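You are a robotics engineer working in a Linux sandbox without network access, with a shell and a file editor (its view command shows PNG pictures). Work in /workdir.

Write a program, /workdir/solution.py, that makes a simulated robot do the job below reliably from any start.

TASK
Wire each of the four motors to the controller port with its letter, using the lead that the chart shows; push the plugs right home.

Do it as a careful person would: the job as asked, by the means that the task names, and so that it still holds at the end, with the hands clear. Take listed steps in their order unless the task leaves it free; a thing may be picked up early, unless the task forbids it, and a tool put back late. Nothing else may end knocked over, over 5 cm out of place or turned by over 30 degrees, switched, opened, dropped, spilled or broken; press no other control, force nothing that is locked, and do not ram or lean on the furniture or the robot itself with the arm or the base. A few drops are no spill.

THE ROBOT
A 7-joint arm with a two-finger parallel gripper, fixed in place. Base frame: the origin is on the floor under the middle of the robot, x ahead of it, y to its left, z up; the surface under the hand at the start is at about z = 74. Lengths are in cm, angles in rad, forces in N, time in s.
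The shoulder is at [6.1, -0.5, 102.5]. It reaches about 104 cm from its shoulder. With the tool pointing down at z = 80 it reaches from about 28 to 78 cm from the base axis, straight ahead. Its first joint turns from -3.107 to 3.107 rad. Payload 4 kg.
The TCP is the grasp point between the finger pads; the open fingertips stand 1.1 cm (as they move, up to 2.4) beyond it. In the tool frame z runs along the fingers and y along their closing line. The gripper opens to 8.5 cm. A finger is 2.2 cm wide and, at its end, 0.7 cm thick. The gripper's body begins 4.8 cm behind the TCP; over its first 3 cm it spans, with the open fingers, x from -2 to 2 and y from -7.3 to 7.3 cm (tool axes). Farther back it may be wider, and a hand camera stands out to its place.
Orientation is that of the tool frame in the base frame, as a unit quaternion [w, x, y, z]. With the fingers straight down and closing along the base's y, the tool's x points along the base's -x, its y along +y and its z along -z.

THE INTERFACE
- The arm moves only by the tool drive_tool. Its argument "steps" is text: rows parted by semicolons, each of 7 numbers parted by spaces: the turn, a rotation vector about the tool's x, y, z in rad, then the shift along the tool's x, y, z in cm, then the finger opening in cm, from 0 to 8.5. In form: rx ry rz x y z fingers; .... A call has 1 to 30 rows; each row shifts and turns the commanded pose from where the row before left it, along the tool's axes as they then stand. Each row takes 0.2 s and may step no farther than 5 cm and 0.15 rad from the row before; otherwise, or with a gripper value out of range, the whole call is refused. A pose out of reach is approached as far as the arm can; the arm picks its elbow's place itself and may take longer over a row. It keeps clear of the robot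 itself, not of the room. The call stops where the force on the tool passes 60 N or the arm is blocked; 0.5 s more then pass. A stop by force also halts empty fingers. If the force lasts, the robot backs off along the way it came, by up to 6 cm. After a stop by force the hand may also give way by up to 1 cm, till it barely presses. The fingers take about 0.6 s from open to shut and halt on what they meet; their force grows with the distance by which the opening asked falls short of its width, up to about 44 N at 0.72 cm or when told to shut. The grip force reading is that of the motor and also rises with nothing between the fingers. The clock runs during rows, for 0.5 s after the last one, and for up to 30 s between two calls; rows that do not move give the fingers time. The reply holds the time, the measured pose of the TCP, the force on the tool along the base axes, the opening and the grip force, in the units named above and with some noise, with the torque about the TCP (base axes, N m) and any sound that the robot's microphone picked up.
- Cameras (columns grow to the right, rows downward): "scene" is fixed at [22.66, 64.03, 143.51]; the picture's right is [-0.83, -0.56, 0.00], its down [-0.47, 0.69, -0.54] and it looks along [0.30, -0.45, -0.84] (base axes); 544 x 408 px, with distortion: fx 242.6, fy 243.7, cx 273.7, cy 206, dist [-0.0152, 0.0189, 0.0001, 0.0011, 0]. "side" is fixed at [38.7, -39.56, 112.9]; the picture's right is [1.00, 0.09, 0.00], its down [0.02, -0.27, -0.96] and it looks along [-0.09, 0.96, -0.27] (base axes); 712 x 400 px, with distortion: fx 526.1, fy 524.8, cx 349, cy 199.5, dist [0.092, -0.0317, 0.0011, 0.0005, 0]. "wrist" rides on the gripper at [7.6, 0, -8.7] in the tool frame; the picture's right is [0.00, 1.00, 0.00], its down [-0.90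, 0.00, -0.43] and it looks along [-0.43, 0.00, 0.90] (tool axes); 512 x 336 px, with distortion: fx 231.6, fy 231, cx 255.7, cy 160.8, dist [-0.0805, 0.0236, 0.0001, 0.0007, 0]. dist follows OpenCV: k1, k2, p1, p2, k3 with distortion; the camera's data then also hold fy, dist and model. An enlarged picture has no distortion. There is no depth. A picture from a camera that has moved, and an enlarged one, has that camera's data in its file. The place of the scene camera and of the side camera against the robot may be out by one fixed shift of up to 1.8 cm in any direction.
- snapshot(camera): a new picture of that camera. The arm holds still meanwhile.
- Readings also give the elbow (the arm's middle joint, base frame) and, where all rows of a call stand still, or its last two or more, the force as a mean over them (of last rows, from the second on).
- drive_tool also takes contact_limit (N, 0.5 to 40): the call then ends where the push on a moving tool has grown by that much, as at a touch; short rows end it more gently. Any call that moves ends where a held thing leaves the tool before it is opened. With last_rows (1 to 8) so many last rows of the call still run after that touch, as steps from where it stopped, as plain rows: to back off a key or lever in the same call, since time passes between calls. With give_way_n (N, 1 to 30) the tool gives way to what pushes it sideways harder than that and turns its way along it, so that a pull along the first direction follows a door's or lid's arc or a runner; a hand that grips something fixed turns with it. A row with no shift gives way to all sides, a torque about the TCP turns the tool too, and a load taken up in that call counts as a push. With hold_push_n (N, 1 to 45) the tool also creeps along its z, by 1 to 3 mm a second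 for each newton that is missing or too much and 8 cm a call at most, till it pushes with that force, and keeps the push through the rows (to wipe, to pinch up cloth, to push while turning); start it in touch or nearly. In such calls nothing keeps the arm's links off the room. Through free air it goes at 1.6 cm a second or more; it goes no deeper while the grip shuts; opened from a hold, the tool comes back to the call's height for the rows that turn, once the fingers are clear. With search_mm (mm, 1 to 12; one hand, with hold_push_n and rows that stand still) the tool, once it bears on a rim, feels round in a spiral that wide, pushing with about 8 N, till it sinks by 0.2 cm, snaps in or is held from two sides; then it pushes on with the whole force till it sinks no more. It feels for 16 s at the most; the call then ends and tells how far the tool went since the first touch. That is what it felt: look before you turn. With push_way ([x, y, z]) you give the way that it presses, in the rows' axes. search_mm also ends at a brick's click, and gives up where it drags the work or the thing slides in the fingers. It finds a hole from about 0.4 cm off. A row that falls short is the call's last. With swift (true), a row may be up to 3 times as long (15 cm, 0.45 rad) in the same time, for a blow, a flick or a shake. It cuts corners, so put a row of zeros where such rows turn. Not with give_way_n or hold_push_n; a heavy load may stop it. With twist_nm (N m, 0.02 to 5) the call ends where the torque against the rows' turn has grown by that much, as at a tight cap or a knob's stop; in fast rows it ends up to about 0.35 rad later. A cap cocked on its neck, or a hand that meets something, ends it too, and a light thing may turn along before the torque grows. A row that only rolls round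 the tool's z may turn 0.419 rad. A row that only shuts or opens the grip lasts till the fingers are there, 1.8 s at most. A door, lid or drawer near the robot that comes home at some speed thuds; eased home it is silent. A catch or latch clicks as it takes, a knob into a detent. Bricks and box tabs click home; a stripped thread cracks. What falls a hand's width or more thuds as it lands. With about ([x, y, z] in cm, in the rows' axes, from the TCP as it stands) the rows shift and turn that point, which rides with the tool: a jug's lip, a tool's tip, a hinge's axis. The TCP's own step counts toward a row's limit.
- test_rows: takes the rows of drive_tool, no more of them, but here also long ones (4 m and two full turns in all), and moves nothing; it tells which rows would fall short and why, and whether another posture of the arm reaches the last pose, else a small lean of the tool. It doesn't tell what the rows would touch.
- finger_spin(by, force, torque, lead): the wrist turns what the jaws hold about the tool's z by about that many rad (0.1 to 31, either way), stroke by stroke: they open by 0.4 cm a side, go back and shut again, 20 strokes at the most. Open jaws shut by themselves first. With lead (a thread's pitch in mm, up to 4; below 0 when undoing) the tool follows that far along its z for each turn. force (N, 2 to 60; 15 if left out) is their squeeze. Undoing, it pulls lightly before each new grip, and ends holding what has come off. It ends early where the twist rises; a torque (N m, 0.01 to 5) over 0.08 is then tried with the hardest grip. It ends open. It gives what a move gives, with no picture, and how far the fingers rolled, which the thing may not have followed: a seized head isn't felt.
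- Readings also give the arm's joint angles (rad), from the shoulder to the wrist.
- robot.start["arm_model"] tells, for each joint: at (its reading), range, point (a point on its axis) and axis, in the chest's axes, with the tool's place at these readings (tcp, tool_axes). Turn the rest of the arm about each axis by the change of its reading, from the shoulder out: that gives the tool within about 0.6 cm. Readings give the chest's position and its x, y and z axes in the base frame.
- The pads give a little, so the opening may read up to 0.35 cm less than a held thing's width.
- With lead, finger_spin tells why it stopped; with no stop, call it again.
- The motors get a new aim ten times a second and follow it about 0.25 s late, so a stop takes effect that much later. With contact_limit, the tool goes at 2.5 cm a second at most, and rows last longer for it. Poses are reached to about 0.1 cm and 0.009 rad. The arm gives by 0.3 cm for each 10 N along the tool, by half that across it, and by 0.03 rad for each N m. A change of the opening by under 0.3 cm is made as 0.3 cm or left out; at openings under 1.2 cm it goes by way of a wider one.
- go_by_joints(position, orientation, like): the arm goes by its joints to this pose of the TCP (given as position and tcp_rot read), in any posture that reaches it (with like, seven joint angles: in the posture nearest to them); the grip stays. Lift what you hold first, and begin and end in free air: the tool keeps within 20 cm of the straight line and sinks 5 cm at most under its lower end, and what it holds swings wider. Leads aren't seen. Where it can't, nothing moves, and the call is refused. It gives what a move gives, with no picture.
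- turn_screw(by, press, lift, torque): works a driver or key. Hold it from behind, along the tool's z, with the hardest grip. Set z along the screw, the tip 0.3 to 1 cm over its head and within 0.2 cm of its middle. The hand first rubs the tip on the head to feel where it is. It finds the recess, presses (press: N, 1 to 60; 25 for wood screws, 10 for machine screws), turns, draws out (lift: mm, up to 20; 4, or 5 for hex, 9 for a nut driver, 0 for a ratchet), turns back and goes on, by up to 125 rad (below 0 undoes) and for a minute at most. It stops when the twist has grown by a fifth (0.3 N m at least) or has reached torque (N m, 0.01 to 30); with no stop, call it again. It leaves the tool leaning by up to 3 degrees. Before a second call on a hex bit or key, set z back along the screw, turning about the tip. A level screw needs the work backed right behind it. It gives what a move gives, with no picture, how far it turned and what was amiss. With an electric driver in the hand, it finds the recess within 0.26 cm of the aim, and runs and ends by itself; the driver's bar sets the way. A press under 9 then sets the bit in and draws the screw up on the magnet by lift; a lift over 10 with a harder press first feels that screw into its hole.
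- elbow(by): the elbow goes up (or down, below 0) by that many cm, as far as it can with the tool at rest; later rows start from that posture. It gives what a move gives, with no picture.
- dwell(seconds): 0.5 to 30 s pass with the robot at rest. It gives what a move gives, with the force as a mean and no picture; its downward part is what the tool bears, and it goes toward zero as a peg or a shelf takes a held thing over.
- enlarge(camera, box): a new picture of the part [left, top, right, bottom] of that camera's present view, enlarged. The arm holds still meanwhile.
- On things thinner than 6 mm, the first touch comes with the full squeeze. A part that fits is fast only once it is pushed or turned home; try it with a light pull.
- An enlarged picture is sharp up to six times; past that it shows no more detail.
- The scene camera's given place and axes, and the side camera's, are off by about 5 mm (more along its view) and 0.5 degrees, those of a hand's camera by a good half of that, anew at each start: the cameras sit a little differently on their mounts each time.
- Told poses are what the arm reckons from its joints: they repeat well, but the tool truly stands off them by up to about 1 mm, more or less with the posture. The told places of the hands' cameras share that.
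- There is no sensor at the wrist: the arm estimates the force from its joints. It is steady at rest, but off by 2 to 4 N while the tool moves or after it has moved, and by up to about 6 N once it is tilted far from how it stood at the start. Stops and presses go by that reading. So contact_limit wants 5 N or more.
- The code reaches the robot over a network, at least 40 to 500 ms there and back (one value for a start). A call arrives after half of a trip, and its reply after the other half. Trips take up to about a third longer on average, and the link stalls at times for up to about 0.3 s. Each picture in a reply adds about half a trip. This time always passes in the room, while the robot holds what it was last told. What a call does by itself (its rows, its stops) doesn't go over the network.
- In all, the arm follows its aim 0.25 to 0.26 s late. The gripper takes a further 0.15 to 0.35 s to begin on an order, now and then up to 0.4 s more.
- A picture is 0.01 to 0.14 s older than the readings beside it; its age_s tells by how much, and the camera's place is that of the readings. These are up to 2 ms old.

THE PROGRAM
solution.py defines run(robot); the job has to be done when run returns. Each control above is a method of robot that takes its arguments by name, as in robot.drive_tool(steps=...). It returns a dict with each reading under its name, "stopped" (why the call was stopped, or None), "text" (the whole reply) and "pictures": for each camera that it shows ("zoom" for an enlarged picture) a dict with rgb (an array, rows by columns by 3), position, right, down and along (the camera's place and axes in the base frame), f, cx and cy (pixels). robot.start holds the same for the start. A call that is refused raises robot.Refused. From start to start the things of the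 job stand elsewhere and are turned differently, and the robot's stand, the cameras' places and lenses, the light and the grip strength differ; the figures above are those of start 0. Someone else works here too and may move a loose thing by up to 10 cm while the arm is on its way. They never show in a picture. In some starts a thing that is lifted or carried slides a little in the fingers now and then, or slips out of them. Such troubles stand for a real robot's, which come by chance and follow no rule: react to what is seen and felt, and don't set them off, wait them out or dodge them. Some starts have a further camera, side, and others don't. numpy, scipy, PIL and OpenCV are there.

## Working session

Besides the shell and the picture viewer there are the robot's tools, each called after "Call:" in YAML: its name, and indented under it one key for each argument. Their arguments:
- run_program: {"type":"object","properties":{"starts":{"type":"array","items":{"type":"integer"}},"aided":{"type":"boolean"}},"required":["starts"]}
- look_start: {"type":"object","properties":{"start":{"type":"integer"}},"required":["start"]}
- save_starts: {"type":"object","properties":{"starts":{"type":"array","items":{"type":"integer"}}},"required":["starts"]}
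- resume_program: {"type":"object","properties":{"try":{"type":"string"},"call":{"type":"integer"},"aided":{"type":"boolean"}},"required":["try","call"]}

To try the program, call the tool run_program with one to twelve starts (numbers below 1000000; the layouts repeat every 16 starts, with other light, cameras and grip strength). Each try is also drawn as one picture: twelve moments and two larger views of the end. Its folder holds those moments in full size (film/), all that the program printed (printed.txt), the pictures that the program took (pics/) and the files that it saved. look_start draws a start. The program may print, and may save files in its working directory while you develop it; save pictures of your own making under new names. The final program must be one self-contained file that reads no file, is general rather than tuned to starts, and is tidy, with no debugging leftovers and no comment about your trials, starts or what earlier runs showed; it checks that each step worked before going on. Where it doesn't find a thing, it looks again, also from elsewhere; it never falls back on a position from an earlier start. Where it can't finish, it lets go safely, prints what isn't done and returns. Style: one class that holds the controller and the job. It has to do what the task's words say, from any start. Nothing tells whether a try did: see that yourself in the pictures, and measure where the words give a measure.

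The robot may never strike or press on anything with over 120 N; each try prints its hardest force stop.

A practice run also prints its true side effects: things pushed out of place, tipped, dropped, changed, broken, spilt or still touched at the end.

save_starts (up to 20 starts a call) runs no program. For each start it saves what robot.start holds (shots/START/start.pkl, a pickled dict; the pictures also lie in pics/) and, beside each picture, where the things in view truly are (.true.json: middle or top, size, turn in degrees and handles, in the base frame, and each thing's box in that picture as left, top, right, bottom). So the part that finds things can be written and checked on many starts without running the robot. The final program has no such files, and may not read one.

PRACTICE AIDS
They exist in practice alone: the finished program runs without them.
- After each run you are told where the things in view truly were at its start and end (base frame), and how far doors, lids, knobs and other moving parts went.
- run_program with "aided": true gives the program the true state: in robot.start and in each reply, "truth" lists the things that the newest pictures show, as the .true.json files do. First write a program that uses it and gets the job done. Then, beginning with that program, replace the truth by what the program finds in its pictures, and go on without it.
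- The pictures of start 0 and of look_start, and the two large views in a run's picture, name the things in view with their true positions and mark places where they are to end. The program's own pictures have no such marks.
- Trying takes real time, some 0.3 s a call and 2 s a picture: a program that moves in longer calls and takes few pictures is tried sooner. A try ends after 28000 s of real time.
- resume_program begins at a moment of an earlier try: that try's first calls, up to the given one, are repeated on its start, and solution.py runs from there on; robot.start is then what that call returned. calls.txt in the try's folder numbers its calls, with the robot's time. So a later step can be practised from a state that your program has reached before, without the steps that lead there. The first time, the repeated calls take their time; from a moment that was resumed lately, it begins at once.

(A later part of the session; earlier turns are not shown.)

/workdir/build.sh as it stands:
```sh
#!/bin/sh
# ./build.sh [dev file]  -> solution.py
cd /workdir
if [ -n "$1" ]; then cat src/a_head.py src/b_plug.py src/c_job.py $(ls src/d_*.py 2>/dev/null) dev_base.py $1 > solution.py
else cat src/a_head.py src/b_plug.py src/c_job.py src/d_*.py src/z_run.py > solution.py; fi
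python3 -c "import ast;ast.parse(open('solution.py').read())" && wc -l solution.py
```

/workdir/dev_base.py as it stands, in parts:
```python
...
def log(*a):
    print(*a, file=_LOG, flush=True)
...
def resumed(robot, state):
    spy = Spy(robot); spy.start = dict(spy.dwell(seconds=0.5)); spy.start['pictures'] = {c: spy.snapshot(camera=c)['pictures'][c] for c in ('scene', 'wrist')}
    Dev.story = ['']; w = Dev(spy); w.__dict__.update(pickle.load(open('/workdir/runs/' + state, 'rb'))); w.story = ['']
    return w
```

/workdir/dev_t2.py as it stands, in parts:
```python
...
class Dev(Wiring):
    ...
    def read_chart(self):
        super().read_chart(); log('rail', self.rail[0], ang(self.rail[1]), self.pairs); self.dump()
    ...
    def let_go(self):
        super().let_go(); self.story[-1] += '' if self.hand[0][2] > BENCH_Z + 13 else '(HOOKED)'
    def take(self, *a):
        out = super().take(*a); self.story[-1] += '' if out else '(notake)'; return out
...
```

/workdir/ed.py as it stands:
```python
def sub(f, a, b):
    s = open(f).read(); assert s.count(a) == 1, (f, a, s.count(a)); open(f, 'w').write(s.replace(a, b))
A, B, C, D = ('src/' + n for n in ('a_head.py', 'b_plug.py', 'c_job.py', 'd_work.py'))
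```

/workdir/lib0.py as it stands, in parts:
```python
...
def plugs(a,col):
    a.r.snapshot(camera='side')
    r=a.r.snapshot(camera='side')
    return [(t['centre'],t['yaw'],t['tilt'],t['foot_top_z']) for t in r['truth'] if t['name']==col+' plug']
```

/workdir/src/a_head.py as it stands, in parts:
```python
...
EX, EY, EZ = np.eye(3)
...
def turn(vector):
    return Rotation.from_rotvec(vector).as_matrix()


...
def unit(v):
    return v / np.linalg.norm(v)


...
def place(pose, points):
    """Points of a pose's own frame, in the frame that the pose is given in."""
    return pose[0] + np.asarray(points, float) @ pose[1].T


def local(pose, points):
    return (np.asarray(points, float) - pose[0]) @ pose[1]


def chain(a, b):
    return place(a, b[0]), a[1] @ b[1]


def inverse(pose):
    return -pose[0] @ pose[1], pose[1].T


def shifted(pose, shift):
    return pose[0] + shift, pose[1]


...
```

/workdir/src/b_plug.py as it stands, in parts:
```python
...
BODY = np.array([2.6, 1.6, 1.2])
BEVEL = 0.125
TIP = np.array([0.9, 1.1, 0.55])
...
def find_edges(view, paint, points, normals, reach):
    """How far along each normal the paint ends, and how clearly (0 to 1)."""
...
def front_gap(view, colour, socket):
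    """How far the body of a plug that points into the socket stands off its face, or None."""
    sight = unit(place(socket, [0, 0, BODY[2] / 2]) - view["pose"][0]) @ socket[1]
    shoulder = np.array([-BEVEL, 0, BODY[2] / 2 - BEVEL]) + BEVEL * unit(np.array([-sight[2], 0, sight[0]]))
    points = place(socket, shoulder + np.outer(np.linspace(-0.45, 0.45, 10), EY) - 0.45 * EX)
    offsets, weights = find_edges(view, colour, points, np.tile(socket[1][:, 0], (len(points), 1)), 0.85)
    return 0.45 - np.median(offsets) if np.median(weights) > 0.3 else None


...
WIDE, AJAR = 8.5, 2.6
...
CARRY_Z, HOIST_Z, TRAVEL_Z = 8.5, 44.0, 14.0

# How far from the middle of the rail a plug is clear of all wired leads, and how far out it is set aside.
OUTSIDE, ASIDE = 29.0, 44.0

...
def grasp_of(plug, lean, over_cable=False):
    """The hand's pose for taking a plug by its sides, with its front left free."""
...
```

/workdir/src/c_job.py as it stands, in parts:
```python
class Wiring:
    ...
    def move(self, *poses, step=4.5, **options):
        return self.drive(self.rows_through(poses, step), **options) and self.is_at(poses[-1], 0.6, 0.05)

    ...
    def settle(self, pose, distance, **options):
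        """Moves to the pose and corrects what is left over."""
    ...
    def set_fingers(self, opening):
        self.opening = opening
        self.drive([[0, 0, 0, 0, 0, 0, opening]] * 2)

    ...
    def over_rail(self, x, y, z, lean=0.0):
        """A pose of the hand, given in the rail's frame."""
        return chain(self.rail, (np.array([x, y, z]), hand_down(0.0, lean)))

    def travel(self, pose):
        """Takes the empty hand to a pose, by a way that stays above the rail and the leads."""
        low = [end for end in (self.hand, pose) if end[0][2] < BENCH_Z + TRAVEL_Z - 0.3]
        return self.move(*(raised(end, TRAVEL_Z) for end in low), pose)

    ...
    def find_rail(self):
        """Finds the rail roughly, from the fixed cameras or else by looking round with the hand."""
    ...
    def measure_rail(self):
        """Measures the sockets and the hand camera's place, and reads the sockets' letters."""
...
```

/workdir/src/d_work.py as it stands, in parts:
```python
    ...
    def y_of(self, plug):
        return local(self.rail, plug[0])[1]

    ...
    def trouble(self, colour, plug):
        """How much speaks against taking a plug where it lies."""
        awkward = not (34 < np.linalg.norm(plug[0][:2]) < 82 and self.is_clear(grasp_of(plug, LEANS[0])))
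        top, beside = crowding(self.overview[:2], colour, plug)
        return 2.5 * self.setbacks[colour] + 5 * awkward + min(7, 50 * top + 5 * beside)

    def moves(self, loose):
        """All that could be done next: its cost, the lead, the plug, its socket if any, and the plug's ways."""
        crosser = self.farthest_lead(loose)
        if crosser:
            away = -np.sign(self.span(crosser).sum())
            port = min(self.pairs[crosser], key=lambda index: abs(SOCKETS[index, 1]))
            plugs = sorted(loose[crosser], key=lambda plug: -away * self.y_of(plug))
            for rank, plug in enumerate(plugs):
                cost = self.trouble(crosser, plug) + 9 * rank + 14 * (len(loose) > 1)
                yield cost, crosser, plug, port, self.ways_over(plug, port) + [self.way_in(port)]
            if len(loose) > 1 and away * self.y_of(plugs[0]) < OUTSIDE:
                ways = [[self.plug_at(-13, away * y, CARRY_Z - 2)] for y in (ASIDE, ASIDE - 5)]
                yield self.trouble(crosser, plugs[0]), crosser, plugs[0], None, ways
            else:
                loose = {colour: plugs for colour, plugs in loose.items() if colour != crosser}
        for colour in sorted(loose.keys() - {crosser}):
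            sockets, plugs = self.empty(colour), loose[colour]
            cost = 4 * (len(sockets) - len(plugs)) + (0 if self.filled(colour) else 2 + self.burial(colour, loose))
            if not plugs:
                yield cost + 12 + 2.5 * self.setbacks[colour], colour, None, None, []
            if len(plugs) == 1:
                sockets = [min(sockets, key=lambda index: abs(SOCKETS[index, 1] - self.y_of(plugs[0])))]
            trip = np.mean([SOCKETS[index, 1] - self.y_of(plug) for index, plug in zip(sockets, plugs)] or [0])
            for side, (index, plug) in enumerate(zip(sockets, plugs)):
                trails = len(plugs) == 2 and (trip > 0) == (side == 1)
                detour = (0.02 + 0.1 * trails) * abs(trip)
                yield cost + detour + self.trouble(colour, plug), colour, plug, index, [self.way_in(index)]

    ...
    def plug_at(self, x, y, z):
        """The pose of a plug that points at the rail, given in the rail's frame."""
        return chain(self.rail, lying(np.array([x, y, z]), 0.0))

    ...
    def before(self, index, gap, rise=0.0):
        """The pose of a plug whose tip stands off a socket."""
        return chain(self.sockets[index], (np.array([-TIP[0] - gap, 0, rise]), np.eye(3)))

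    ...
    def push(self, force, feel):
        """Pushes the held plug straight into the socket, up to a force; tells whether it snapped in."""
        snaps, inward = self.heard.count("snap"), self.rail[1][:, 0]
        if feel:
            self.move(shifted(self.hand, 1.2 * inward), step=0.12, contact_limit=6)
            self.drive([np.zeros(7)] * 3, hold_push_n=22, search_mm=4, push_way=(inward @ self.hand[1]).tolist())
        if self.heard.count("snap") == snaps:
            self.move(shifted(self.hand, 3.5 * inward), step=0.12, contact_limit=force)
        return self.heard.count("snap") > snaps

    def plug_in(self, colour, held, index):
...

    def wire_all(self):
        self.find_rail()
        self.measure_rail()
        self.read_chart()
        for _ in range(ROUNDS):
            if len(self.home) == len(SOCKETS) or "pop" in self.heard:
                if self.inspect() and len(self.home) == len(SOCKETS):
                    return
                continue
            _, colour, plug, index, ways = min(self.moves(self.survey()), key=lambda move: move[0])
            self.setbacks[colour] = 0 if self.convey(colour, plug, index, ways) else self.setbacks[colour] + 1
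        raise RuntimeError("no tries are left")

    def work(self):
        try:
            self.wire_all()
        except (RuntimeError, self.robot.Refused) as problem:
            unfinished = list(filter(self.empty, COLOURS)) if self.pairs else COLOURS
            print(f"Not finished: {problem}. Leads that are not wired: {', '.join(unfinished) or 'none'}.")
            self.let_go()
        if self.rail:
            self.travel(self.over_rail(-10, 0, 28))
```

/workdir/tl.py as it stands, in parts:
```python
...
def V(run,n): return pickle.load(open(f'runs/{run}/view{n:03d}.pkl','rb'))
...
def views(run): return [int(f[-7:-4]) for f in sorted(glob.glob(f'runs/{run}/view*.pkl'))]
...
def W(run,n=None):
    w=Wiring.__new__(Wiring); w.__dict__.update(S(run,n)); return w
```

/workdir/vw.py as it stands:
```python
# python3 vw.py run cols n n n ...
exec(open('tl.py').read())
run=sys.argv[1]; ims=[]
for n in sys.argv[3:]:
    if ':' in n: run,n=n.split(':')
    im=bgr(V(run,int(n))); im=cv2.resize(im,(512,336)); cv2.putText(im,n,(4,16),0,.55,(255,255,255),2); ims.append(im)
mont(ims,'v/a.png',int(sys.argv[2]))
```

```bash
cd /workdir && grep -v "held\|socket\|test\|costs" runs/025_start2/log.txt | sed -n '/green 0/,/blue 4/p' | cut -c1-190; python3 -c "
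exec(open('tl.py').read()); print(views('025_start2')[-12:])"
```

```text
CONVEY #118 t=182.3 green 0 [-10.   -4.8   0.6] rpy [0.  0.  7.5]
  lean 0.25 way 0
  #127 measured [-9.76 -4.75  0.61] rpy [0.  0.  6.4] [0. 0.]
   #139 drive 225.8 [34.22, 56.15, 80.21] [-1.0, -0.5, -0.9] 1.6 [ 0.73  1.03 -0.84  1.38 -2.12 -0.96 -1.03] ['heard: snap', "stopped in row 26: contact
  #138 push 27 from [-1.22  0.01  0.01] [-0.2 -0.  -0.2] to [ 0.19  0.07 -0.03] SNAP
  gap -0.1
  -> OK
  #146 seen g[[-10,-4,-68]] b[[-13,43,52],[-7,14,-38]] y[[-7,0,38],[-5,-21,-8]]
CONVEY #146 t=234.0 green 3 [-10.4  -4.2   0.6] rpy [  0.    0.  -67.5]
  lean 0.25 way 0
  #155 measured [-10.36  -4.11   0.93] rpy [ 24.3  -0.  -63.5] [0.   0.11]
  #162 TUG green [-10.36  -4.11   0.93] rpy [ 24.3  -0.  -63.5]
  #169 cable 37 True [-11.85  -0.94   2.56] 0.21
  #176 tug ends at [-14.89   5.43  14.03]
  -> FAILED
  #179 seen g[[-14,2,-68]] b[[-13,43,52],[-7,14,-38]] y[[-7,0,30],[-5,-21,-8]]
CONVEY #179 t=284.9 yellow 6 [ -4.8 -21.2   0.6] rpy [ 0.   0.  -7.5]
  lean 0.25 way 0
  #188 measured [ -4.54 -21.39   0.61] rpy [  0.    0.  -10.8] [0. 0.]
   #201 drive 318.4 [63.23, 27.12, 80.23] [-1.8, -0.4, -0.7] 1.6 [-0.06  1.1  -0.98  1.37 -2.13 -0.94 -0.28] ['heard: snap', "stopped in row 26: contact
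  #200 push 27 from [-1.27  0.07  0.01] [-0.1 -0.3  0.4] to [ 0.15  0.02 -0.02] SNAP
  gap -0.07
  -> OK
  #208 seen g[[-14,2,-68]] b[[-12,43,52],[-7,14,-38]] y[[-7,0,30]]
CONVEY #208 t=325.8 yellow 5 [-6.6 -0.2  0.6] rpy [ 0.  0. 30.]
  lean 0.25 way 0
  #217 measured [-6.51 -0.09  0.61] rpy [ 0.   0.  31.7] [0. 0.]
   #229 drive 358.6 [56.13, 34.04, 80.21] [-4.6, -1.5, -0.6] 1.6 [ 0.09  1.03 -0.93  1.48 -2.12 -0.88 -0.5 ] ['heard: snap', "stopped in row 24: contact
  #228 push 27 from [-1.26 -0.01 -0.04] [-0.1  0.3  0.3] to [ 0.16  0.05 -0.02] SNAP
  gap -0.07
  -> OK
  #236 seen g[[-14,2,-68]] b[[-12,43,52],[-7,15,-38]]
CONVEY #236 t=366.1 green 3 [-13.6   2.2   0.6] rpy [  0.    0.  -67.5]
  lean 0.25 way 0
  #245 measured [-13.52   2.22   0.61] rpy [  0.    0.  -66.3] [0. 0.]
   #258 drive 401.2 [50.09, 40.45, 80.21] [-1.6, 0.1, 0.0] 1.6 [ 0.26  1.   -0.9   1.53 -2.1  -0.85 -0.7 ] ['heard: snap', "stopped in row 25: contact
  #257 push 27 from [-1.21 -0.05  0.06] [0.2 0.5 0. ] to [ 0.18  0.03 -0.06] SNAP
  gap -0.02
  -> OK
  #265 seen b[[-12,43,52],[-7,14,-38]]
CONVEY #265 t=408.7 blue 4 [-12.4  43.    0.6] rpy [ 0.   0.  52.5]
[301, 304, 306, 308, 310, 314, 319, 324, 329, 331, 333, 335]
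```

```bash
cd /workdir && python3 vw.py 025_start2 3 149 155 236 265 331 335
```

```text
(no output)
```

View /workdir/v/a.png

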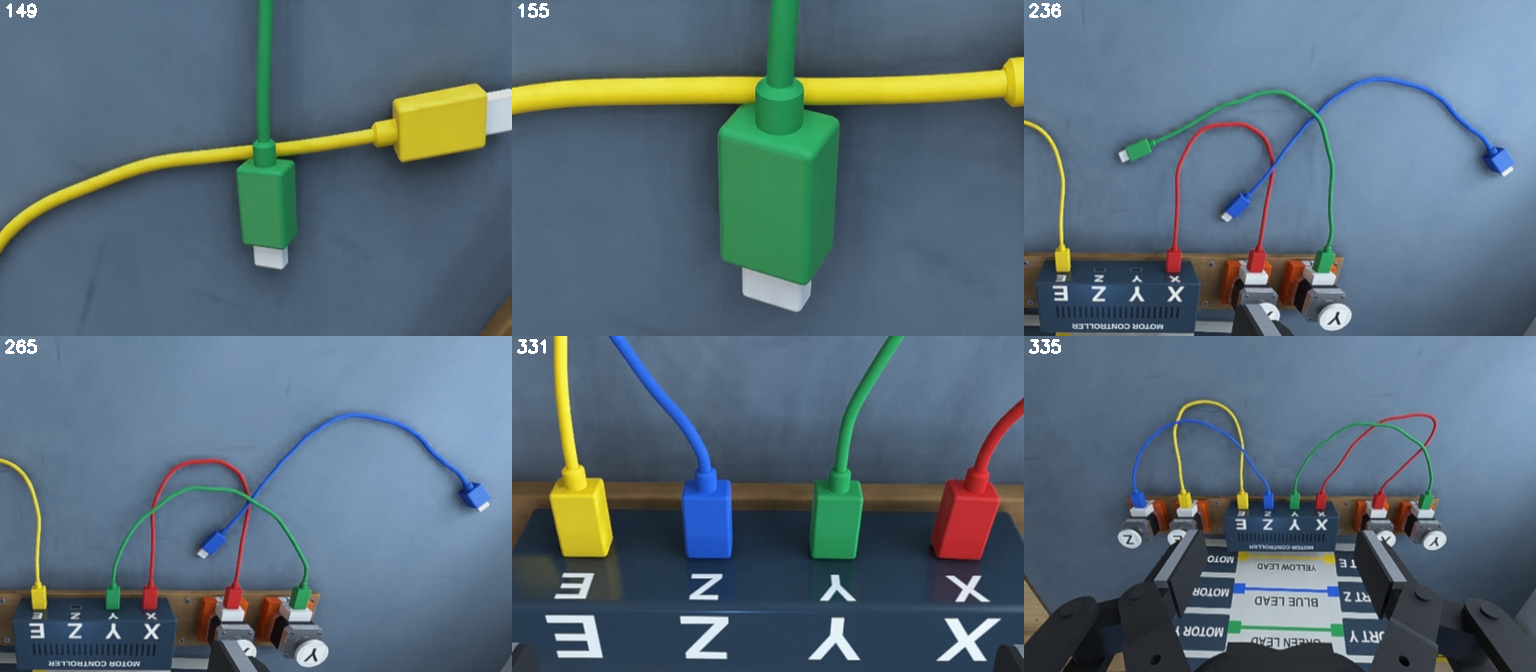

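Call:
run_program:
  starts: [9,10,11,13,14,15]
  aided: true

```text
start 9: the program ran to its end; ended at 618 s after 336 calls; force stops 0; side effects: none; picture: runs/026_start9/film.png
truly, at the start (base frame, cm): blue lead middle [13.1, 33.3, 74.2]; blue plug middle [16.7, 44.1, 74.6], turned -47.0 degrees; blue plug middle [24.2, 36.0, 74.6], turned -47.0 degrees; red lead middle [27.4, 33.5, 74.3]; red plug middle [31.4, 44.1, 74.6], turned -49.0 degrees; red plug middle [38.5, 35.8, 74.6], turned -49.0 degrees; green lead middle [43.7, 19.7, 74.3]; green plug middle [48.9, 30.9, 74.6], turned -66.0 degrees; green plug middle [53.3, 20.8, 74.6], turned -66.0 degrees; yellow lead middle [37.1, 5.8, 74.0]; yellow plug middle [42.9, 15.5, 74.6], turned -60.0 degrees; yellow plug middle [48.4, 6.0, 74.6], turned -60.0 degrees
truly, at the end (base frame, cm): blue lead middle [52.2, 20.3, 76.5]; blue plug middle [50.1, 34.3, 78.0], turned -45.0 degrees; blue plug middle [65.9, 18.5, 78.0], turned -45.0 degrees; red lead middle [32.6, 38.4, 76.1]; red plug middle [36.9, 47.5, 78.0], turned -45.0 degrees; red plug middle [43.9, 40.5, 78.0], turned -45.0 degrees; green lead middle [34.0, 38.7, 76.8]; green plug middle [31.3, 53.1, 78.0], turned -44.0 degrees; green plug middle [46.9, 37.4, 78.0], turned -48.0 degrees; yellow lead middle [50.1, 20.6, 75.9]; yellow plug middle [53.2, 31.2, 78.0], turned -45.0 degrees; yellow plug middle [60.3, 24.2, 78.0], turned -45.0 degrees; wiring chart middle [61.3, 58.6, 87.3], turned -31.0 degrees
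P b>v r2+ r1+ g0+ g3(slip)+ y6+ y5(top)(tug)! y5+ b4^(slip)+ b7-(slip)+ I

start 10: the program ran to its end; ended at 575 s after 337 calls; force stops 0; side effects: none; picture: runs/026_start10/film.png
truly, at the start (base frame, cm): blue lead middle [23.2, 54.0, 74.3]; blue plug middle [25.1, 65.2, 74.6], turned -38.0 degrees; blue plug middle [33.7, 58.4, 74.6], turned -38.0 degrees; red lead middle [42.0, 36.0, 74.3]; red plug middle [41.2, 47.1, 74.6], turned -31.0 degrees; red plug middle [51.7, 42.5, 74.6], turned -26.0 degrees; green lead middle [38.0, 32.8, 74.4]; green plug middle [45.4, 41.4, 74.6], turned -71.0 degrees; green plug middle [49.1, 31.1, 74.6], turned -65.0 degrees; yellow lead middle [74.9, 9.5, 74.3]; yellow plug middle [74.4, 20.9, 74.6], turned -27.0 degrees; yellow plug middle [84.2, 15.9, 74.6], turned -27.0 degrees
truly, at the end (base frame, cm): blue lead middle [59.1, 27.6, 76.7]; blue plug middle [57.2, 41.3, 78.0], turned -45.0 degrees; blue plug middle [73.0, 25.6, 78.0], turned -45.0 degrees; red lead middle [40.4, 44.5, 76.0]; red plug middle [44.0, 54.6, 78.0], turned -45.0 degrees; red plug middle [51.0, 47.6, 78.0], turned -45.0 degrees; green lead middle [40.3, 46.4, 76.5]; green plug middle [38.3, 60.2, 78.0], turned -44.0 degrees; green plug middle [54.1, 44.5, 78.0], turned -46.0 degrees; yellow lead middle [57.0, 27.8, 76.0]; yellow plug middle [60.3, 38.2, 78.0], turned -45.0 degrees; yellow plug middle [67.3, 31.2, 78.0], turned -45.0 degrees; wiring chart middle [67.5, 64.8, 87.3], turned -29.0 degrees
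P g0-+ g3~+ r1+ y5+ y6+ r2(noplan)(tug)! r2(top)(tug)! r2+ b4^+ b7+ I

start 11: the program ran to its end; ended at 521 s after 283 calls; force stops 0; side effects: none; picture: runs/026_start11/film.png
truly, at the start (base frame, cm): blue lead middle [7.5, 63.9, 74.3]; blue plug middle [16.2, 71.2, 74.6], turned -79.0 degrees; blue plug middle [18.3, 60.4, 74.6], turned -79.0 degrees; red lead middle [26.3, 42.9, 74.3]; red plug middle [28.2, 54.1, 74.6], turned -39.0 degrees; red plug middle [36.8, 47.2, 74.6], turned -39.0 degrees; green lead middle [41.4, 30.7, 74.3]; green plug middle [39.2, 41.2, 74.6], turned -12.0 degrees; green plug middle [49.9, 38.9, 74.6], turned -12.0 degrees; yellow lead middle [39.6, 12.8, 74.2]; yellow plug middle [42.3, 23.8, 74.6], turned -43.0 degrees; yellow plug middle [50.4, 16.3, 74.6], turned -43.0 degrees
truly, at the end (base frame, cm): blue lead middle [44.9, 34.7, 76.6]; blue plug middle [43.1, 48.4, 78.0], turned -44.0 degrees; blue plug middle [58.8, 32.7, 78.0], turned -45.0 degrees; red lead middle [26.4, 51.4, 76.0]; red plug middle [29.8, 61.7, 78.0], turned -45.0 degrees; red plug middle [36.8, 54.7, 78.0], turned -45.0 degrees; green lead middle [25.8, 53.8, 76.7]; green plug middle [24.2, 67.3, 78.0], turned -44.0 degrees; green plug middle [39.9, 51.5, 78.0], turned -45.0 degrees; yellow lead middle [42.9, 34.9, 75.9]; yellow plug middle [46.2, 45.3, 78.0], turned -45.0 degrees; yellow plug middle [53.2, 38.3, 78.0], turned -45.0 degrees; wiring chart middle [61.8, 64.1, 87.3], turned -36.0 degrees
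P r1+ r2+ g0+ g3+ y5+ y6-+ b4^+ b7+ I

start 13: the program ran to its end; ended at 529 s after 279 calls; force stops 0; side effects: none; picture: runs/026_start13/film.png
truly, at the start (base frame, cm): blue lead middle [14.1, 45.3, 74.4]; blue plug middle [12.0, 56.6, 74.6], turned -15.0 degrees; blue plug middle [22.1, 52.9, 74.6], turned -17.0 degrees; red lead middle [21.3, 38.3, 74.4]; red plug middle [28.1, 46.7, 74.6], turned -70.0 degrees; red plug middle [32.9, 37.2, 74.6], turned -70.0 degrees; green lead middle [37.2, 29.5, 74.3]; green plug middle [38.6, 40.8, 74.6], turned -36.0 degrees; green plug middle [47.5, 34.3, 74.6], turned -36.0 degrees; yellow lead middle [53.6, 11.2, 74.3]; yellow plug middle [52.1, 22.5, 74.6], turned -21.0 degrees; yellow plug middle [62.3, 18.5, 74.6], turned -21.0 degrees
truly, at the end (base frame, cm): blue lead middle [45.2, 27.3, 76.6]; blue plug middle [43.1, 41.3, 78.0], turned -45.0 degrees; blue plug middle [58.8, 25.6, 78.0], turned -45.0 degrees; red lead middle [26.3, 44.4, 76.2]; red plug middle [29.8, 54.6, 78.0], turned -46.0 degrees; red plug middle [36.8, 47.6, 78.0], turned -46.0 degrees; green lead middle [26.1, 46.5, 76.4]; green plug middle [24.2, 60.2, 78.0], turned -44.0 degrees; green plug middle [39.9, 44.5, 78.0], turned -46.0 degrees; yellow lead middle [43.0, 27.8, 75.9]; yellow plug middle [46.2, 38.2, 78.0], turned -45.0 degrees; yellow plug middle [53.2, 31.2, 78.0], turned -45.0 degrees; wiring chart middle [63.9, 58.7, 87.3], turned -52.0 degrees
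P r1+ r2+ g0+ g3+ y5+ y6+ b4^+ b7+ I

start 14: the program ran to its end; ended at 594 s after 311 calls; force stops 0; side effects: none; picture: runs/026_start14/film.png
truly, at the start (base frame, cm): blue lead middle [6.7, 62.8, 74.3]; blue plug middle [14.9, 70.5, 74.6], turned -76.0 degrees; blue plug middle [17.6, 59.8, 74.6], turned -76.0 degrees; red lead middle [26.8, 33.6, 74.4]; red plug middle [26.0, 45.0, 74.6], turned -24.0 degrees; red plug middle [35.9, 40.3, 74.6], turned -25.0 degrees; green lead middle [35.4, 35.6, 74.3]; green plug middle [36.2, 46.9, 74.6], turned -33.0 degrees; green plug middle [45.4, 40.9, 74.6], turned -33.0 degrees; yellow lead middle [43.7, 15.5, 74.3]; yellow plug middle [43.6, 26.8, 74.6], turned -29.0 degrees; yellow plug middle [53.2, 21.6, 74.6], turned -29.0 degrees
truly, at the end (base frame, cm): blue lead middle [41.4, 38.2, 76.6]; blue plug middle [39.5, 52.0, 78.0], turned -44.0 degrees; blue plug middle [55.3, 36.2, 78.0], turned -45.0 degrees; red lead middle [23.0, 54.8, 76.0]; red plug middle [26.3, 65.2, 78.0], turned -45.0 degrees; red plug middle [33.3, 58.2, 78.0], turned -45.0 degrees; green lead middle [22.6, 57.1, 76.2]; green plug middle [20.6, 70.9, 78.0], turned -45.0 degrees; green plug middle [36.4, 55.1, 78.0], turned -45.0 degrees; yellow lead middle [39.3, 38.5, 75.9]; yellow plug middle [42.6, 48.9, 78.0], turned -45.0 degrees; yellow plug middle [49.6, 41.8, 78.0], turned -45.0 degrees; wiring chart middle [50.0, 78.5, 87.3], turned -36.0 degrees
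P b>v r1-+ r2~+ g0+ g3+ y5+ y6+ b4^+ b7+ I

start 15: the program ran to its end; ended at 500 s after 300 calls; force stops 0; side effects: none; picture: runs/026_start15/film.png
truly, at the start (base frame, cm): blue lead middle [22.6, 43.1, 74.4]; blue plug middle [23.7, 54.3, 74.6], turned -34.0 degrees; blue plug middle [32.8, 48.2, 74.6], turned -34.0 degrees; red lead middle [29.3, 39.7, 74.3]; red plug middle [27.7, 50.9, 74.6], turned -21.0 degrees; red plug middle [37.9, 47.0, 74.6], turned -21.0 degrees; green lead middle [43.0, 29.2, 74.3]; green plug middle [42.3, 40.5, 74.6], turned -25.0 degrees; green plug middle [52.2, 35.8, 74.6], turned -25.0 degrees; yellow lead middle [56.7, 14.0, 74.3]; yellow plug middle [61.5, 24.3, 74.6], turned -54.0 degrees; yellow plug middle [67.9, 15.4, 74.6], turned -54.0 degrees
truly, at the end (base frame, cm): blue lead middle [48.9, 30.7, 76.6]; blue plug middle [46.6, 44.9, 78.0], turned -45.0 degrees; blue plug middle [62.3, 29.1, 78.0], turned -45.0 degrees; red lead middle [28.8, 50.8, 79.4]; red plug middle [33.3, 58.1, 78.1], turned -45.0 degrees; red plug middle [40.4, 51.1, 78.0], turned -45.0 degrees; green lead middle [28.7, 50.8, 78.8]; green plug middle [27.7, 63.8, 78.1], turned -45.0 degrees; green plug middle [43.4, 48.1, 78.0], turned -49.0 degrees; yellow lead middle [46.5, 31.3, 75.9]; yellow plug middle [49.7, 41.8, 78.0], turned -45.0 degrees; yellow plug middle [56.7, 34.8, 78.0], turned -45.0 degrees; wiring chart middle [58.0, 70.7, 87.3], turned -36.0 degrees
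P b>v r2+ r1~+ g0+ g3+ y5+ y6+ b4^(slip)+ b7+ I
```

```bash
cd /workdir && grep -c pop runs/02[56]*/log.txt | grep -v ":0"; for s in 9 15; do echo == $s; grep -B3 -A5 "SLIP" runs/026_start$s/log.txt | grep -v "socket\|^--" | cut -c1-170; done; for s in 10 11 14; do grep -A1 "stall" runs/026_start$s/log.txt | cut -c1-150; done; python3 -c "
exec(open('tl.py').read()); print(views('026_start15')[-24:])"; grep -h "stopped in" runs/02[56]*/log.txt | grep -v snap | wc -l
```

```text
== 9
  #162 held [-1.69 -0.25  2.71] [ 0.1 13.7  0.2] q 0.78 w 1.61 32.5
  #167 held [-1.64 -0.24  2.71] [ 0.1 13.9  0.2] q 0.52 w 1.61 33.5
  #167 held [-1.55 -0.25  2.56] [0.1 8.9 0.2] q 0.61 w 1.61 33.5
  SLIP [-0.17  0.01  0.11] [ 0.  -4.8 -0. ] [(array([-1.23,  0.37, -0.05]), 97)]
   #169 drive 299.6 [46.55, 36.8, 80.4] [4.8, 8.1, -5.3] 1.61 [ 0.28  0.91 -0.8   1.61 -2.27 -0.85 -0.62] ['heard: snap', "stopped in row 20: contact
  #168 push 27 from [-1.27  0.02  0.03] [-0.1 -0.2  0.1] to [ 0.19 -0.01  0.01] SNAP
  gap None
  -> OK
  #273 held [-1.76 -0.24  2.48] [ 0.1 15.2  0. ] q 0.74 w 1.61 32.7
  #285 held [-1.8  -0.24  2.48] [ 0.1 14.9  0. ] q 0.63 w 1.61 32.7
  #285 held [-1.78 -0.24  2.4 ] [ 0.1 10.8  0. ] q 0.76 w 1.61 32.7
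  SLIP [ 0.   -0.    0.08] [-0.  -4.5 -0. ] [(array([-1.04,  0.4 , -0.15]), 96)]
   #289 drive 539.2 [49.38, 33.39, 80.15] [-2.2, -0.5, 1.5] 1.61 [ 0.27  0.83 -0.61  1.66 -2.44 -0.68 -0.43] ['heard: snap', "stopped in row 26: contact
  #288 push 27 from [-1.17  0.01 -0.06] [ 0.2 -0.4 -0. ] to [ 0.09 -0.06  0.05] SNAP
  gap -0.02
  -> OK
  gap 0.32
  #321 held [-1.67 -0.24  2.55] [-0.1 13.9 -0.1] q 0.44 w 1.61 32.3
  #321 held [-1.82 -0.24  2.51] [-0.1 14.  -0.1] q 0.76 w 1.61 32.3
  SLIP [0.14 0.   0.08] [-0.   0.1  0. ] [(array([-1.22,  0.23, -0.02]), 91)]
   #324 drive 600.3 [65.16, 17.72, 80.06] [-0.6, 0.5, -1.3] 1.61 [-0.15  1.01 -0.77  1.37 -2.41 -0.85  0.04] ['heard: snap', "stopped in row 30: contact
  #323 push 30 from [-1.23  0.   -0.  ] [0.1 0.5 0.3] to [ 0.33 -0.04 -0.1 ] SNAP
  gap -0.1
  -> OK
== 15
  #245 held [-1.43 -0.24  2.61] [-0.1 14.7 -0.1] q 0.83 w 1.60 33.3
  #257 held [-1.46 -0.24  2.61] [-0.1 14.5 -0.1] q 0.74 w 1.60 32.7
  #257 held [-1.37 -0.24  2.46] [-0.1 11.3 -0.1] q 0.82 w 1.60 32.7
  SLIP [-0.1   0.01  0.13] [-0.  -3.3 -0. ] [(array([-1.08,  0.24, -0.08]), 95)]
   #261 drive 444.1 [46.1, 44.46, 80.25] [-1.6, -1.5, 0.6] 1.6 [ 0.51  0.93 -0.62  1.44 -2.43 -0.84 -0.57] ['heard: snap', "stopped in row 25: contact
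  #260 push 27 from [-1.24 -0.02 -0.  ] [-0.  -0.1  0.2] to [ 0.07 -0.11  0.01] SNAP
  gap -0.08
  -> OK
  #57 push 27 from [-1.27  0.07 -0.12] [-0.2  0.2 -0. ] to [-0.13  0.08 -0.07] stall
  gap 0.37
  #198 push 27 from [-1.29 -0.01  0.01] [-0.3 -0.2  0. ] to [-0.86 -0.07 -0.22] stall
  gap 1.09
  #85 push 27 from [-1.25 -0.01 -0.07] [ 0.1  0.1 -0.2] to [-0.78  0.01 -0.05] stall
  gap 0.65
[221, 226, 231, 232, 235, 237, 239, 241, 245, 257, 262, 267, 268, 271, 273, 275, 277, 281, 286, 289, 294, 296, 298, 300]
5
```

```bash
cd /workdir && for f in runs/02[256]*/log.txt; do echo $f $(sed -n '/INSPECT/,$p' $f | grep gap | awk '{print $2}') "| push:" $(sed '/INSPECT/,$d' $f | grep gap | awk '{print $2}'); done | sed 's/runs.//;s/.log.txt//'; python3 -c "
exec(open('tl.py').read()); print(views('026_start9')[-24:], views('026_start15')[14:28])"; python3 vw.py 026_start15 3 34 60 232 268 300 026_start9:336
```

```text
022_start0 0.08 0.07 -0.02 None None 0.11 0.01 0.04 | push: -0.04 -0.02 0.76 0.58 0.53 0.7 None None None -0.1 0.12 -0.02 0.05
022_start3 0.01 0.0 -0.03 -0.06 -0.03 -0.06 0.0 0.02 | push: -0.06 -0.05 -0.06 -0.04 -0.08 -0.07 -0.04 0.31 -0.02
025_start1 -0.03 0.03 -0.06 None -0.03 -0.03 -0.02 -0.01 | push: -0.04 -0.06 None None -0.06 -0.05 -0.03 -0.04
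025_start2 -0.04 -0.01 0.0 -0.0 -0.02 -0.03 -0.01 -0.03 | push: -0.0 -0.03 -0.1 -0.07 -0.07 -0.02 -0.01 -0.02
025_start4 -0.05 -0.07 -0.05 -0.0 -0.07 -0.05 -0.07 -0.06 | push: -0.04 -0.02 0.01 0.03 -0.06 -0.05 -0.1 -0.03
025_start5 0.0 0.0 0.02 -0.03 0.01 0.01 0.04 0.04 | push: -0.06 0.01 -0.06 -0.04 -0.06 -0.1 -0.02 -0.03
025_start6 -0.04 -0.04 -0.02 -0.02 0.04 0.0 -0.0 0.03 | push: -0.06 -0.02 0.0 -0.01 -0.04 -0.06 0.02 -0.06
025_start8 0.08 0.01 0.0 0.02 0.03 0.04 0.02 0.06 | push: -0.08 -0.1 -0.02 -0.07 -0.03 -0.06 -0.08 -0.07
026_start10 0.0 -0.0 -0.03 -0.06 0.0 -0.02 -0.01 0.06 | push: 0.37 -0.02 -0.1 -0.08 -0.02 -0.03 0.01 0.01 0.11
026_start11 0.0 -0.01 -0.01 None -0.05 -0.06 -0.01 -0.01 | push: -0.03 0.06 None None -0.03 1.09 0.01 None -0.01
026_start13 -0.01 0.01 0.01 0.03 0.03 0.01 -0.06 -0.05 | push: -0.06 -0.06 -0.0 -0.02 -0.07 -0.05 -0.06 -0.06
026_start14 0.0 0.01 -0.02 -0.04 -0.02 -0.02 0.0 0.0 | push: 0.65 -0.02 -0.03 -0.02 -0.06 -0.05 -0.06 -0.06 -0.02
026_start15 0.08 0.09 -0.01 None -0.01 0.04 0.07 0.04 | push: -0.08 -0.06 None -0.04 -0.04 -0.07 -0.08 -0.1
026_start9 0.05 0.06 0.02 None None -0.0 0.02 -0.0 | push: -0.1 -0.04 -0.06 None -0.05 -0.12 -0.02 0.32 -0.1
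[259, 260, 263, 265, 267, 269, 273, 285, 290, 295, 296, 299, 301, 303, 305, 309, 314, 319, 321, 325, 330, 332, 334, 336] [30, 31, 32, 33, 35, 36, 39, 41, 43, 45, 49, 61, 62, 65]Traceback (most recent call last):
  File "/workdir/vw.py", line 6, in <module>
    im=bgr(V(run,int(n))); im=cv2.resize(im,(512,336)); cv2.putText(im,n,(4,16),0,.55,(255,255,255),2); ims.append(im)
           ~^^^^^^^^^^^^
  File "<string>", line 5, in V
FileNotFoundError: [Errno 2] No such file or directory: 'runs/026_start15/view034.pkl'
```

```bash
cd /workdir && python3 vw.py 026_start15 3 36 62 232 268 296 026_start9:332
```

```text
(no output)
```

View /workdir/v/a.png

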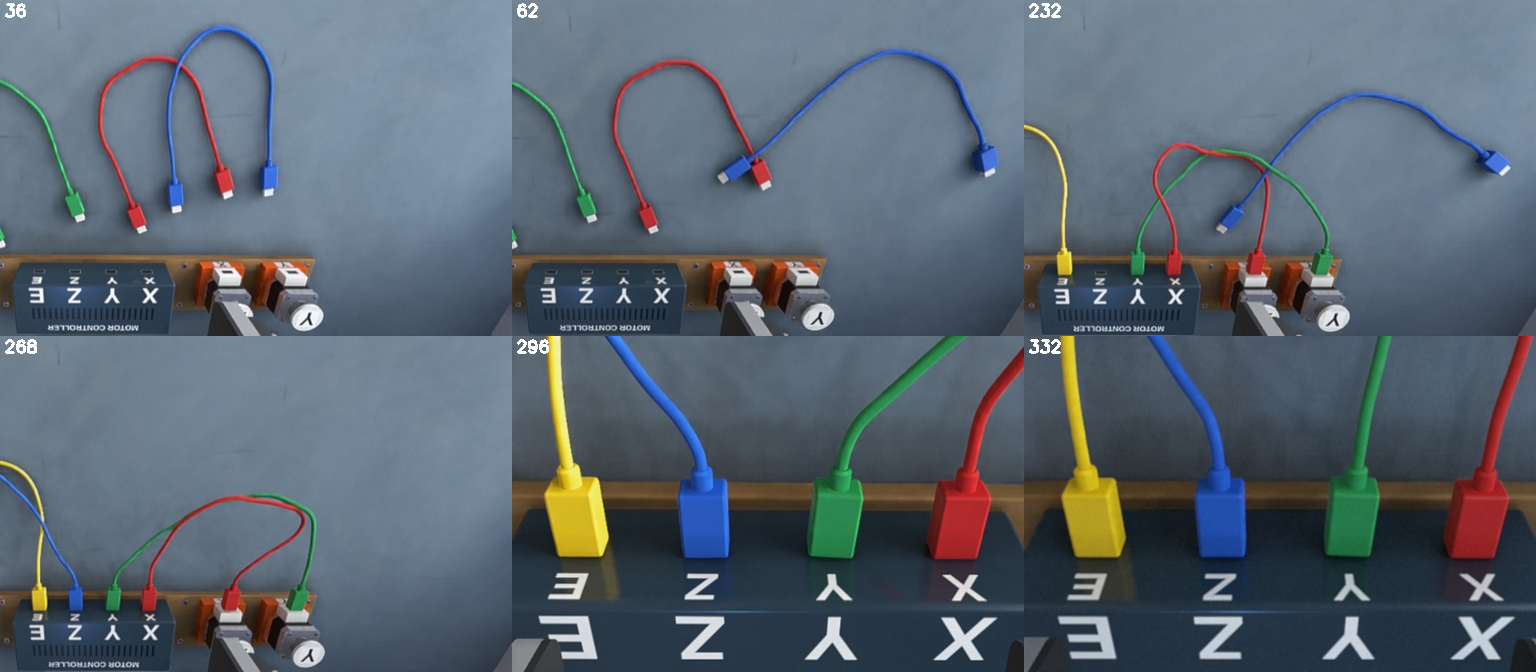

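```bash
cd /workdir && rm -rf src_v4 && cp -r src src_v4 && python3 - <<'E'
from ed import *
sub(D, """            if len(loose) > 1 and away * self.y_of(plugs[0]) < OUTSIDE:
                ways = [[self.plug_at(-13, away * y, CARRY_Z - 2)] for y in (ASIDE, ASIDE - 5)]
                yield self.trouble(crosser, plugs[0]), crosser, plugs[0], None, ways
            else:
""", """            if len(loose) > 1 and away * self.y_of(plugs[-1]) < OUTSIDE:
                rank = int(away * self.y_of(plugs[0]) > ASIDE - 7)
                ways = [[self.plug_at(-13, away * (y - 11 * rank), CARRY_Z - 2)] for y in (ASIDE, ASIDE - 5)]
                yield self.trouble(crosser, plugs[rank]), crosser, plugs[rank], None, ways
            else:
""")
sub(B, """# How far from the middle of the rail a plug is clear of all wired leads, and how far out it is set aside.
OUTSIDE, ASIDE = 29.0, 44.0""", """# How far from the middle of the rail a plug can't be woven in by other leads, and how far out it is set aside.
OUTSIDE, ASIDE = 21.0, 44.0""")
sub(D, """        snaps, inward = self.heard.count("snap"), self.rail[1][:, 0]
""", """        before, inward = len(self.heard), self.rail[1][:, 0]
""")
sub(D, """        if self.heard.count("snap") == snaps:
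""", """        if "snap" not in self.heard[before:]:
""")
sub(D, """        return self.heard.count("snap") > snaps
""", """        return self.heard[before:][-1:] == ["snap"]
""")
E
cat > t_g.py <<'E'
exec(open('tl.py').read())
import re
for run in ('022_start0','025_start1','026_start11','026_start15','026_start9'):
    w=W(run); vs=views(run); out=[]
    def fg(view,colour,socket):
        sight = unit(place(socket, [0, 0, BODY[2] / 2]) - view["pose"][0]) @ socket[1]
        shoulder = np.array([-BEVEL, 0, BODY[2] / 2 - BEVEL]) + BEVEL * unit(np.array([-sight[2], 0, sight[0]]))
        points = place(socket, shoulder + np.outer(np.linspace(-0.45, 0.45, 10), EY) - 0.45 * EX)
        offsets, weights = find_edges(view, colour, points, np.tile(socket[1][:, 0], (len(points), 1)), 0.85)
        return '%.2f/%.2f/%.2f'%(0.45 - np.median(offsets), np.median(weights), offsets.std())
    v=V(run,vs[-3]); out+=[fg(v,c,w.sockets[i]) for c,i in (('green',3),('blue',4))]
    for l in open(f'runs/{run}/log.txt'):
        if l.startswith('CONVEY'): col=l.split()[3]
        if ' push ' in l: n=int(l.split()[0][1:]); sn='SNAP' in l
        if 'gap None' in l and n:
            ww=W(run,n); out.append((col,sn,fg(V(run,min(k for k in vs if k>n)),col,ww.sockets[ww.cur])))
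        if 'INSPECT' in l: n=0
    print(run,out)
E
python3 t_g.py
```

```text
022_start0 ['-0.06/0.26/0.00', '-0.04/0.29/0.00', ('green', False, '0.63/0.00/0.27'), ('green', True, '-0.02/0.21/0.00'), ('green', True, '-0.08/0.06/0.01')]
025_start1 ['-0.03/0.25/0.00', '-0.03/0.34/0.00', ('green', True, '-0.06/0.25/0.00'), ('green', True, '0.01/0.20/0.01')]
026_start11 ['-0.06/0.24/0.00', '-0.05/0.31/0.00', ('green', True, '-0.01/0.22/0.01'), ('green', True, '-0.08/0.09/0.01'), ('blue', True, '-0.04/0.24/0.00')]
026_start15 ['0.06/0.29/0.02', '-0.01/0.34/0.00', ('green', True, '-0.07/0.30/0.00')]
026_start9 ['0.11/0.17/0.01', '0.02/0.29/0.00', ('green', True, '0.00/0.22/0.01')]
```

```bash
cd /workdir && python3 - <<'E'
from ed import *
sub(B, """    return 0.45 - np.median(offsets) if np.median(weights) > 0.3 else None
""", """    is_clear = np.median(weights) > 0.03 and np.ptp(np.percentile(offsets, (25, 75))) < 0.08
    return 0.45 - np.median(offsets) if is_clear else None
""")
sub(D, """    def wire_all(self):
        self.find_rail()
        self.measure_rail()
        self.read_chart()
""", """    def wire_all(self):
""")
sub(D, """            self.wire_all()
""", """            self.find_rail()
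            self.measure_rail()
            self.read_chart()
            self.wire_all()
""")
E
grep -n "INSPECT\|CONVEY" runs/026_start13/log.txt | cut -c1-60 | tail -3; ls runs/026_start13/state* | tail -2
cat > dev_e3.py <<'E'
exec(open('/workdir/dev_t2.py').read().split('def run(robot)')[0])
def truth_of(w, colour):
    t = w.robot.snapshot(camera='scene')['truth']; t = t['things'] if isinstance(t, dict) else t
    return [(local(w.rail, o['centre']).round(1).tolist(), o.get('yaw'), o.get('tilt')) for o in t if o['name'] == colour + ' plug']
def pull(w, index, out, roll=0.0, rise=0.0):
    colour = w.home[index]; plug = w.before(index, -TIP[0]); grasp = grasp_of(plug, 0.25); w.opening = AJAR
    w.travel(shifted(grasp, 4 * EZ)); held = w.take(colour, plug, grasp); print('took', held and held[0], end=' ')
    w.move(shifted(w.hand, -2 * w.rail[1][:, 0]), step=0.1, contact_limit=35); print(w.heard, end=' ')
    if out < 0.9:
        w.settle(chain(w.before(index, 0.3), inverse(held)), 0.05, step=0.3); w.move(chain(w.before(index, out - 0.9), inverse(held)), step=0.1, contact_limit=6)
    else:
        w.move(chain(w.before(index, out), inverse(held)), step=1)
        if rise: w.move(chain(chain(w.before(index, out, rise), (np.zeros(3), turn(roll * EX))), inverse(held)), step=2)
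    w.set_fingers(AJAR); w.let_go(); print(truth_of(w, colour))
def run(robot):
    w = resumed(robot, '026_start13/' + sorted(__import__('os').listdir('/workdir/runs/026_start13'), key=lambda f: (f.startswith('state'), f))[-1])
    w.home[7] = 'blue'; w.heard.clear()
    try:
        pull(w, 3, 0.45); pull(w, 6, 0.6); w.wire_all(); print(' '.join(w.story)); w.story = ['']
        pull(w, 2, 1.2); w.wire_all(); print(' '.join(w.story)); w.story = ['']
        pull(w, 7, 6, 1.4, 7); w.wire_all(); print(' '.join(w.story)); w.story = ['']
        w.travel(w.over_rail(-10, 0, 28))
    except Exception: print(' '.join(w.story)); print(traceback.format_exc())
E
./build.sh dev_e3.py
```

```text
84:CONVEY #211 t=370.4 blue 4 [-12.4  30.4   0.6] rpy [ 0.  
97:CONVEY #247 t=470.6 blue 7 [-14.2 -30.    0.6] rpy [  0. 
108:INSPECT #271
runs/026_start13/state247.pkl
runs/026_start13/state266.pkl
1400 solution.py
```

Call:
resume_program:
  try: "026_start13"
  call: 278
  aided: true

```text
start 13: the program ran to its end; ended at 989 s after 266 calls; force stops 0; side effects: none; picture: runs/027_start13/film.png
truly, at the start (base frame, cm): blue lead middle [14.1, 45.3, 74.4]; blue plug middle [12.0, 56.6, 74.6], turned -15.0 degrees; blue plug middle [22.1, 52.9, 74.6], turned -17.0 degrees; red lead middle [21.3, 38.3, 74.4]; red plug middle [28.1, 46.7, 74.6], turned -70.0 degrees; red plug middle [32.9, 37.2, 74.6], turned -70.0 degrees; green lead middle [37.2, 29.5, 74.3]; green plug middle [38.6, 40.8, 74.6], turned -36.0 degrees; green plug middle [47.5, 34.3, 74.6], turned -36.0 degrees; yellow lead middle [53.6, 11.2, 74.3]; yellow plug middle [52.1, 22.5, 74.6], turned -21.0 degrees; yellow plug middle [62.3, 18.5, 74.6], turned -21.0 degrees
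truly, at the end (base frame, cm): blue lead middle [45.7, 27.1, 76.3]; blue plug middle [43.1, 41.3, 78.0], turned -45.0 degrees; blue plug middle [58.8, 25.6, 78.0], turned -45.0 degrees; red lead middle [25.7, 45.1, 76.1]; red plug middle [29.8, 54.6, 78.0], turned -45.0 degrees; red plug middle [36.8, 47.6, 78.0], turned -45.0 degrees; green lead middle [26.0, 46.4, 76.5]; green plug middle [24.2, 60.2, 78.0], turned -44.0 degrees; green plug middle [39.9, 44.5, 78.0], turned -46.0 degrees; yellow lead middle [45.3, 27.1, 76.3]; yellow plug middle [46.2, 38.2, 78.0], turned -45.0 degrees; yellow plug middle [53.2, 31.2, 78.0], turned -45.0 degrees; wiring chart middle [63.9, 58.7, 87.3], turned -52.0 degrees
took [-1.62 -0.09  2.43] ['pop'] [([-1.3, 24.7, 4.0], -44.0, 90), ([-2.4, 3.1, 0.6], -80.0, 90)]
took [-1.66 -0.08  2.43] ['pop', 'pop'] [([-1.2, -6.4, 4.0], -45.0, 91), ([-2.1, -16.5, 1.2], -40.0, 98)]
 I! y6+ g3(noplan)(tug)! g3+ I! r1+ I
took [-1.68 -0.09  2.52] ['pop'] [([-1.3, 16.8, 4.0], -45.0, 90), ([-2.6, 7.0, 0.6], -63.0, 90)]
 I! r2+ I
took [-1.66 -0.08  2.45] ['pop'] [([-1.2, -2.0, 4.0], -45.0, 90), ([-4.2, -22.2, 0.6], -70.0, 88)]
 I! b7+ I
```

```bash
cd /workdir && grep -v "held\|socket\|test\|costs" runs/027_start13/log.txt | sed -n '/TUG green/,/CONVEY.*red 2/p' | cut -c1-200 | head -50; cat runs/027_start13/log.txt | grep -c . 
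```

```text
  #69 TUG green [-2.6  3.   0.6] rpy [  0.    0.  -37.3]
  #76 cable 42 True [-11.07   9.21   2.51] 0.25
   #83 drive 679.9 [19.39, 44.29, 84.47] [5.5, 4.8, -0.6] 2.65 [ 0.89  0.68 -0.62  1.74 -2.62 -0.87 -1.75] ["stopped in row 6: contact
   #85 drive 684.0 [19.66, 44.42, 85.31] [4.5, 3.9, -1.5] 2.65 [ 0.89  0.67 -0.62  1.73 -2.62 -0.89 -1.76] ["stopped in row 3: contact
   #88 drive 690.3 [20.75, 45.72, 85.92] [2.1, 3.3, -1.9] 2.52 [ 0.89  0.69 -0.62  1.67 -2.62 -0.93 -1.74] ["stopped in row 3: contact
  #90 tug ends at [-14.15  17.    13.96]
  -> FAILED
   #91 drive 696.6 [33.8, 35.12, 105.14] [-0.7, 1.0, -0.3] 8.53 [ 0.21  0.65 -1.3   1.39 -2.52 -1.56 -0.68] ['heard: pop']
  #93 seen g[[-8,10,-30]]
CONVEY #93 t=696.6 green 3 [-8.2 10.2  0.6] rpy [  0.    0.  -29.8]
  lean 0.25 way 0
  #102 measured [-8.09 10.18  0.61] rpy [  0.    0.  -31.2] [0. 0.]
   #114 drive 737.5 [39.49, 43.97, 80.17] [-2.7, -0.4, 0.6] 1.6 [ 0.41  0.95 -0.92  1.68 -2.02 -0.85 -1.02] ['heard: snap', "stopped in row 26: contact
  #113 push 27 from [-1.26  0.   -0.03] [ 0.3  0.1 -0.1] to [ 0.24  0.13 -0.04] SNAP
  gap -0.1
  -> OK
INSPECT #118
  gap 0.02
  gap 0.0
  gap -0.04
  gap -0.01
  gap -0.01
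  gap -0.01
  gap -0.02
  #127 seen r[[-5,16,30]]
CONVEY #127 t=755.2 red 1 [-5.4 15.6  0.6] rpy [ 0.   0.  30.2]
  lean 0.25 way 0
  #136 measured [-5.33 15.73  0.61] rpy [ 0.   0.  29.8] [0. 0.]
   #149 drive 795.4 [29.28, 53.93, 80.13] [-2.6, -0.2, 0.5] 1.6 [ 0.76  0.97 -0.85  1.55 -2.04 -0.91 -1.23] ['heard: snap', "stopped in row 27: contact
  #148 push 27 from [-1.23  0.02 -0.02] [-0.1  0.4  0.2] to [ 0.23  0.12 -0.02] SNAP
  gap -0.1
  -> OK
INSPECT #153
  gap 0.03
  gap -0.0
  gap -0.0
  gap -0.05
  gap -0.02
  gap -0.02
  gap -0.01
  gap -0.02
   #165 drive 824.6 [35.11, 45.46, 79.94] [1.1, 1.1, 0.8] 1.6 [ 0.52  0.9  -0.85  1.76 -1.99 -0.77 -1.18] ['heard: pop']
   #171 snaps None None None None [] ['taken']
INSPECT #171
  gap 0.0
  gap -0.02
  gap -0.04
  gap -0.01
  gap -0.02
  gap -0.0
151
```

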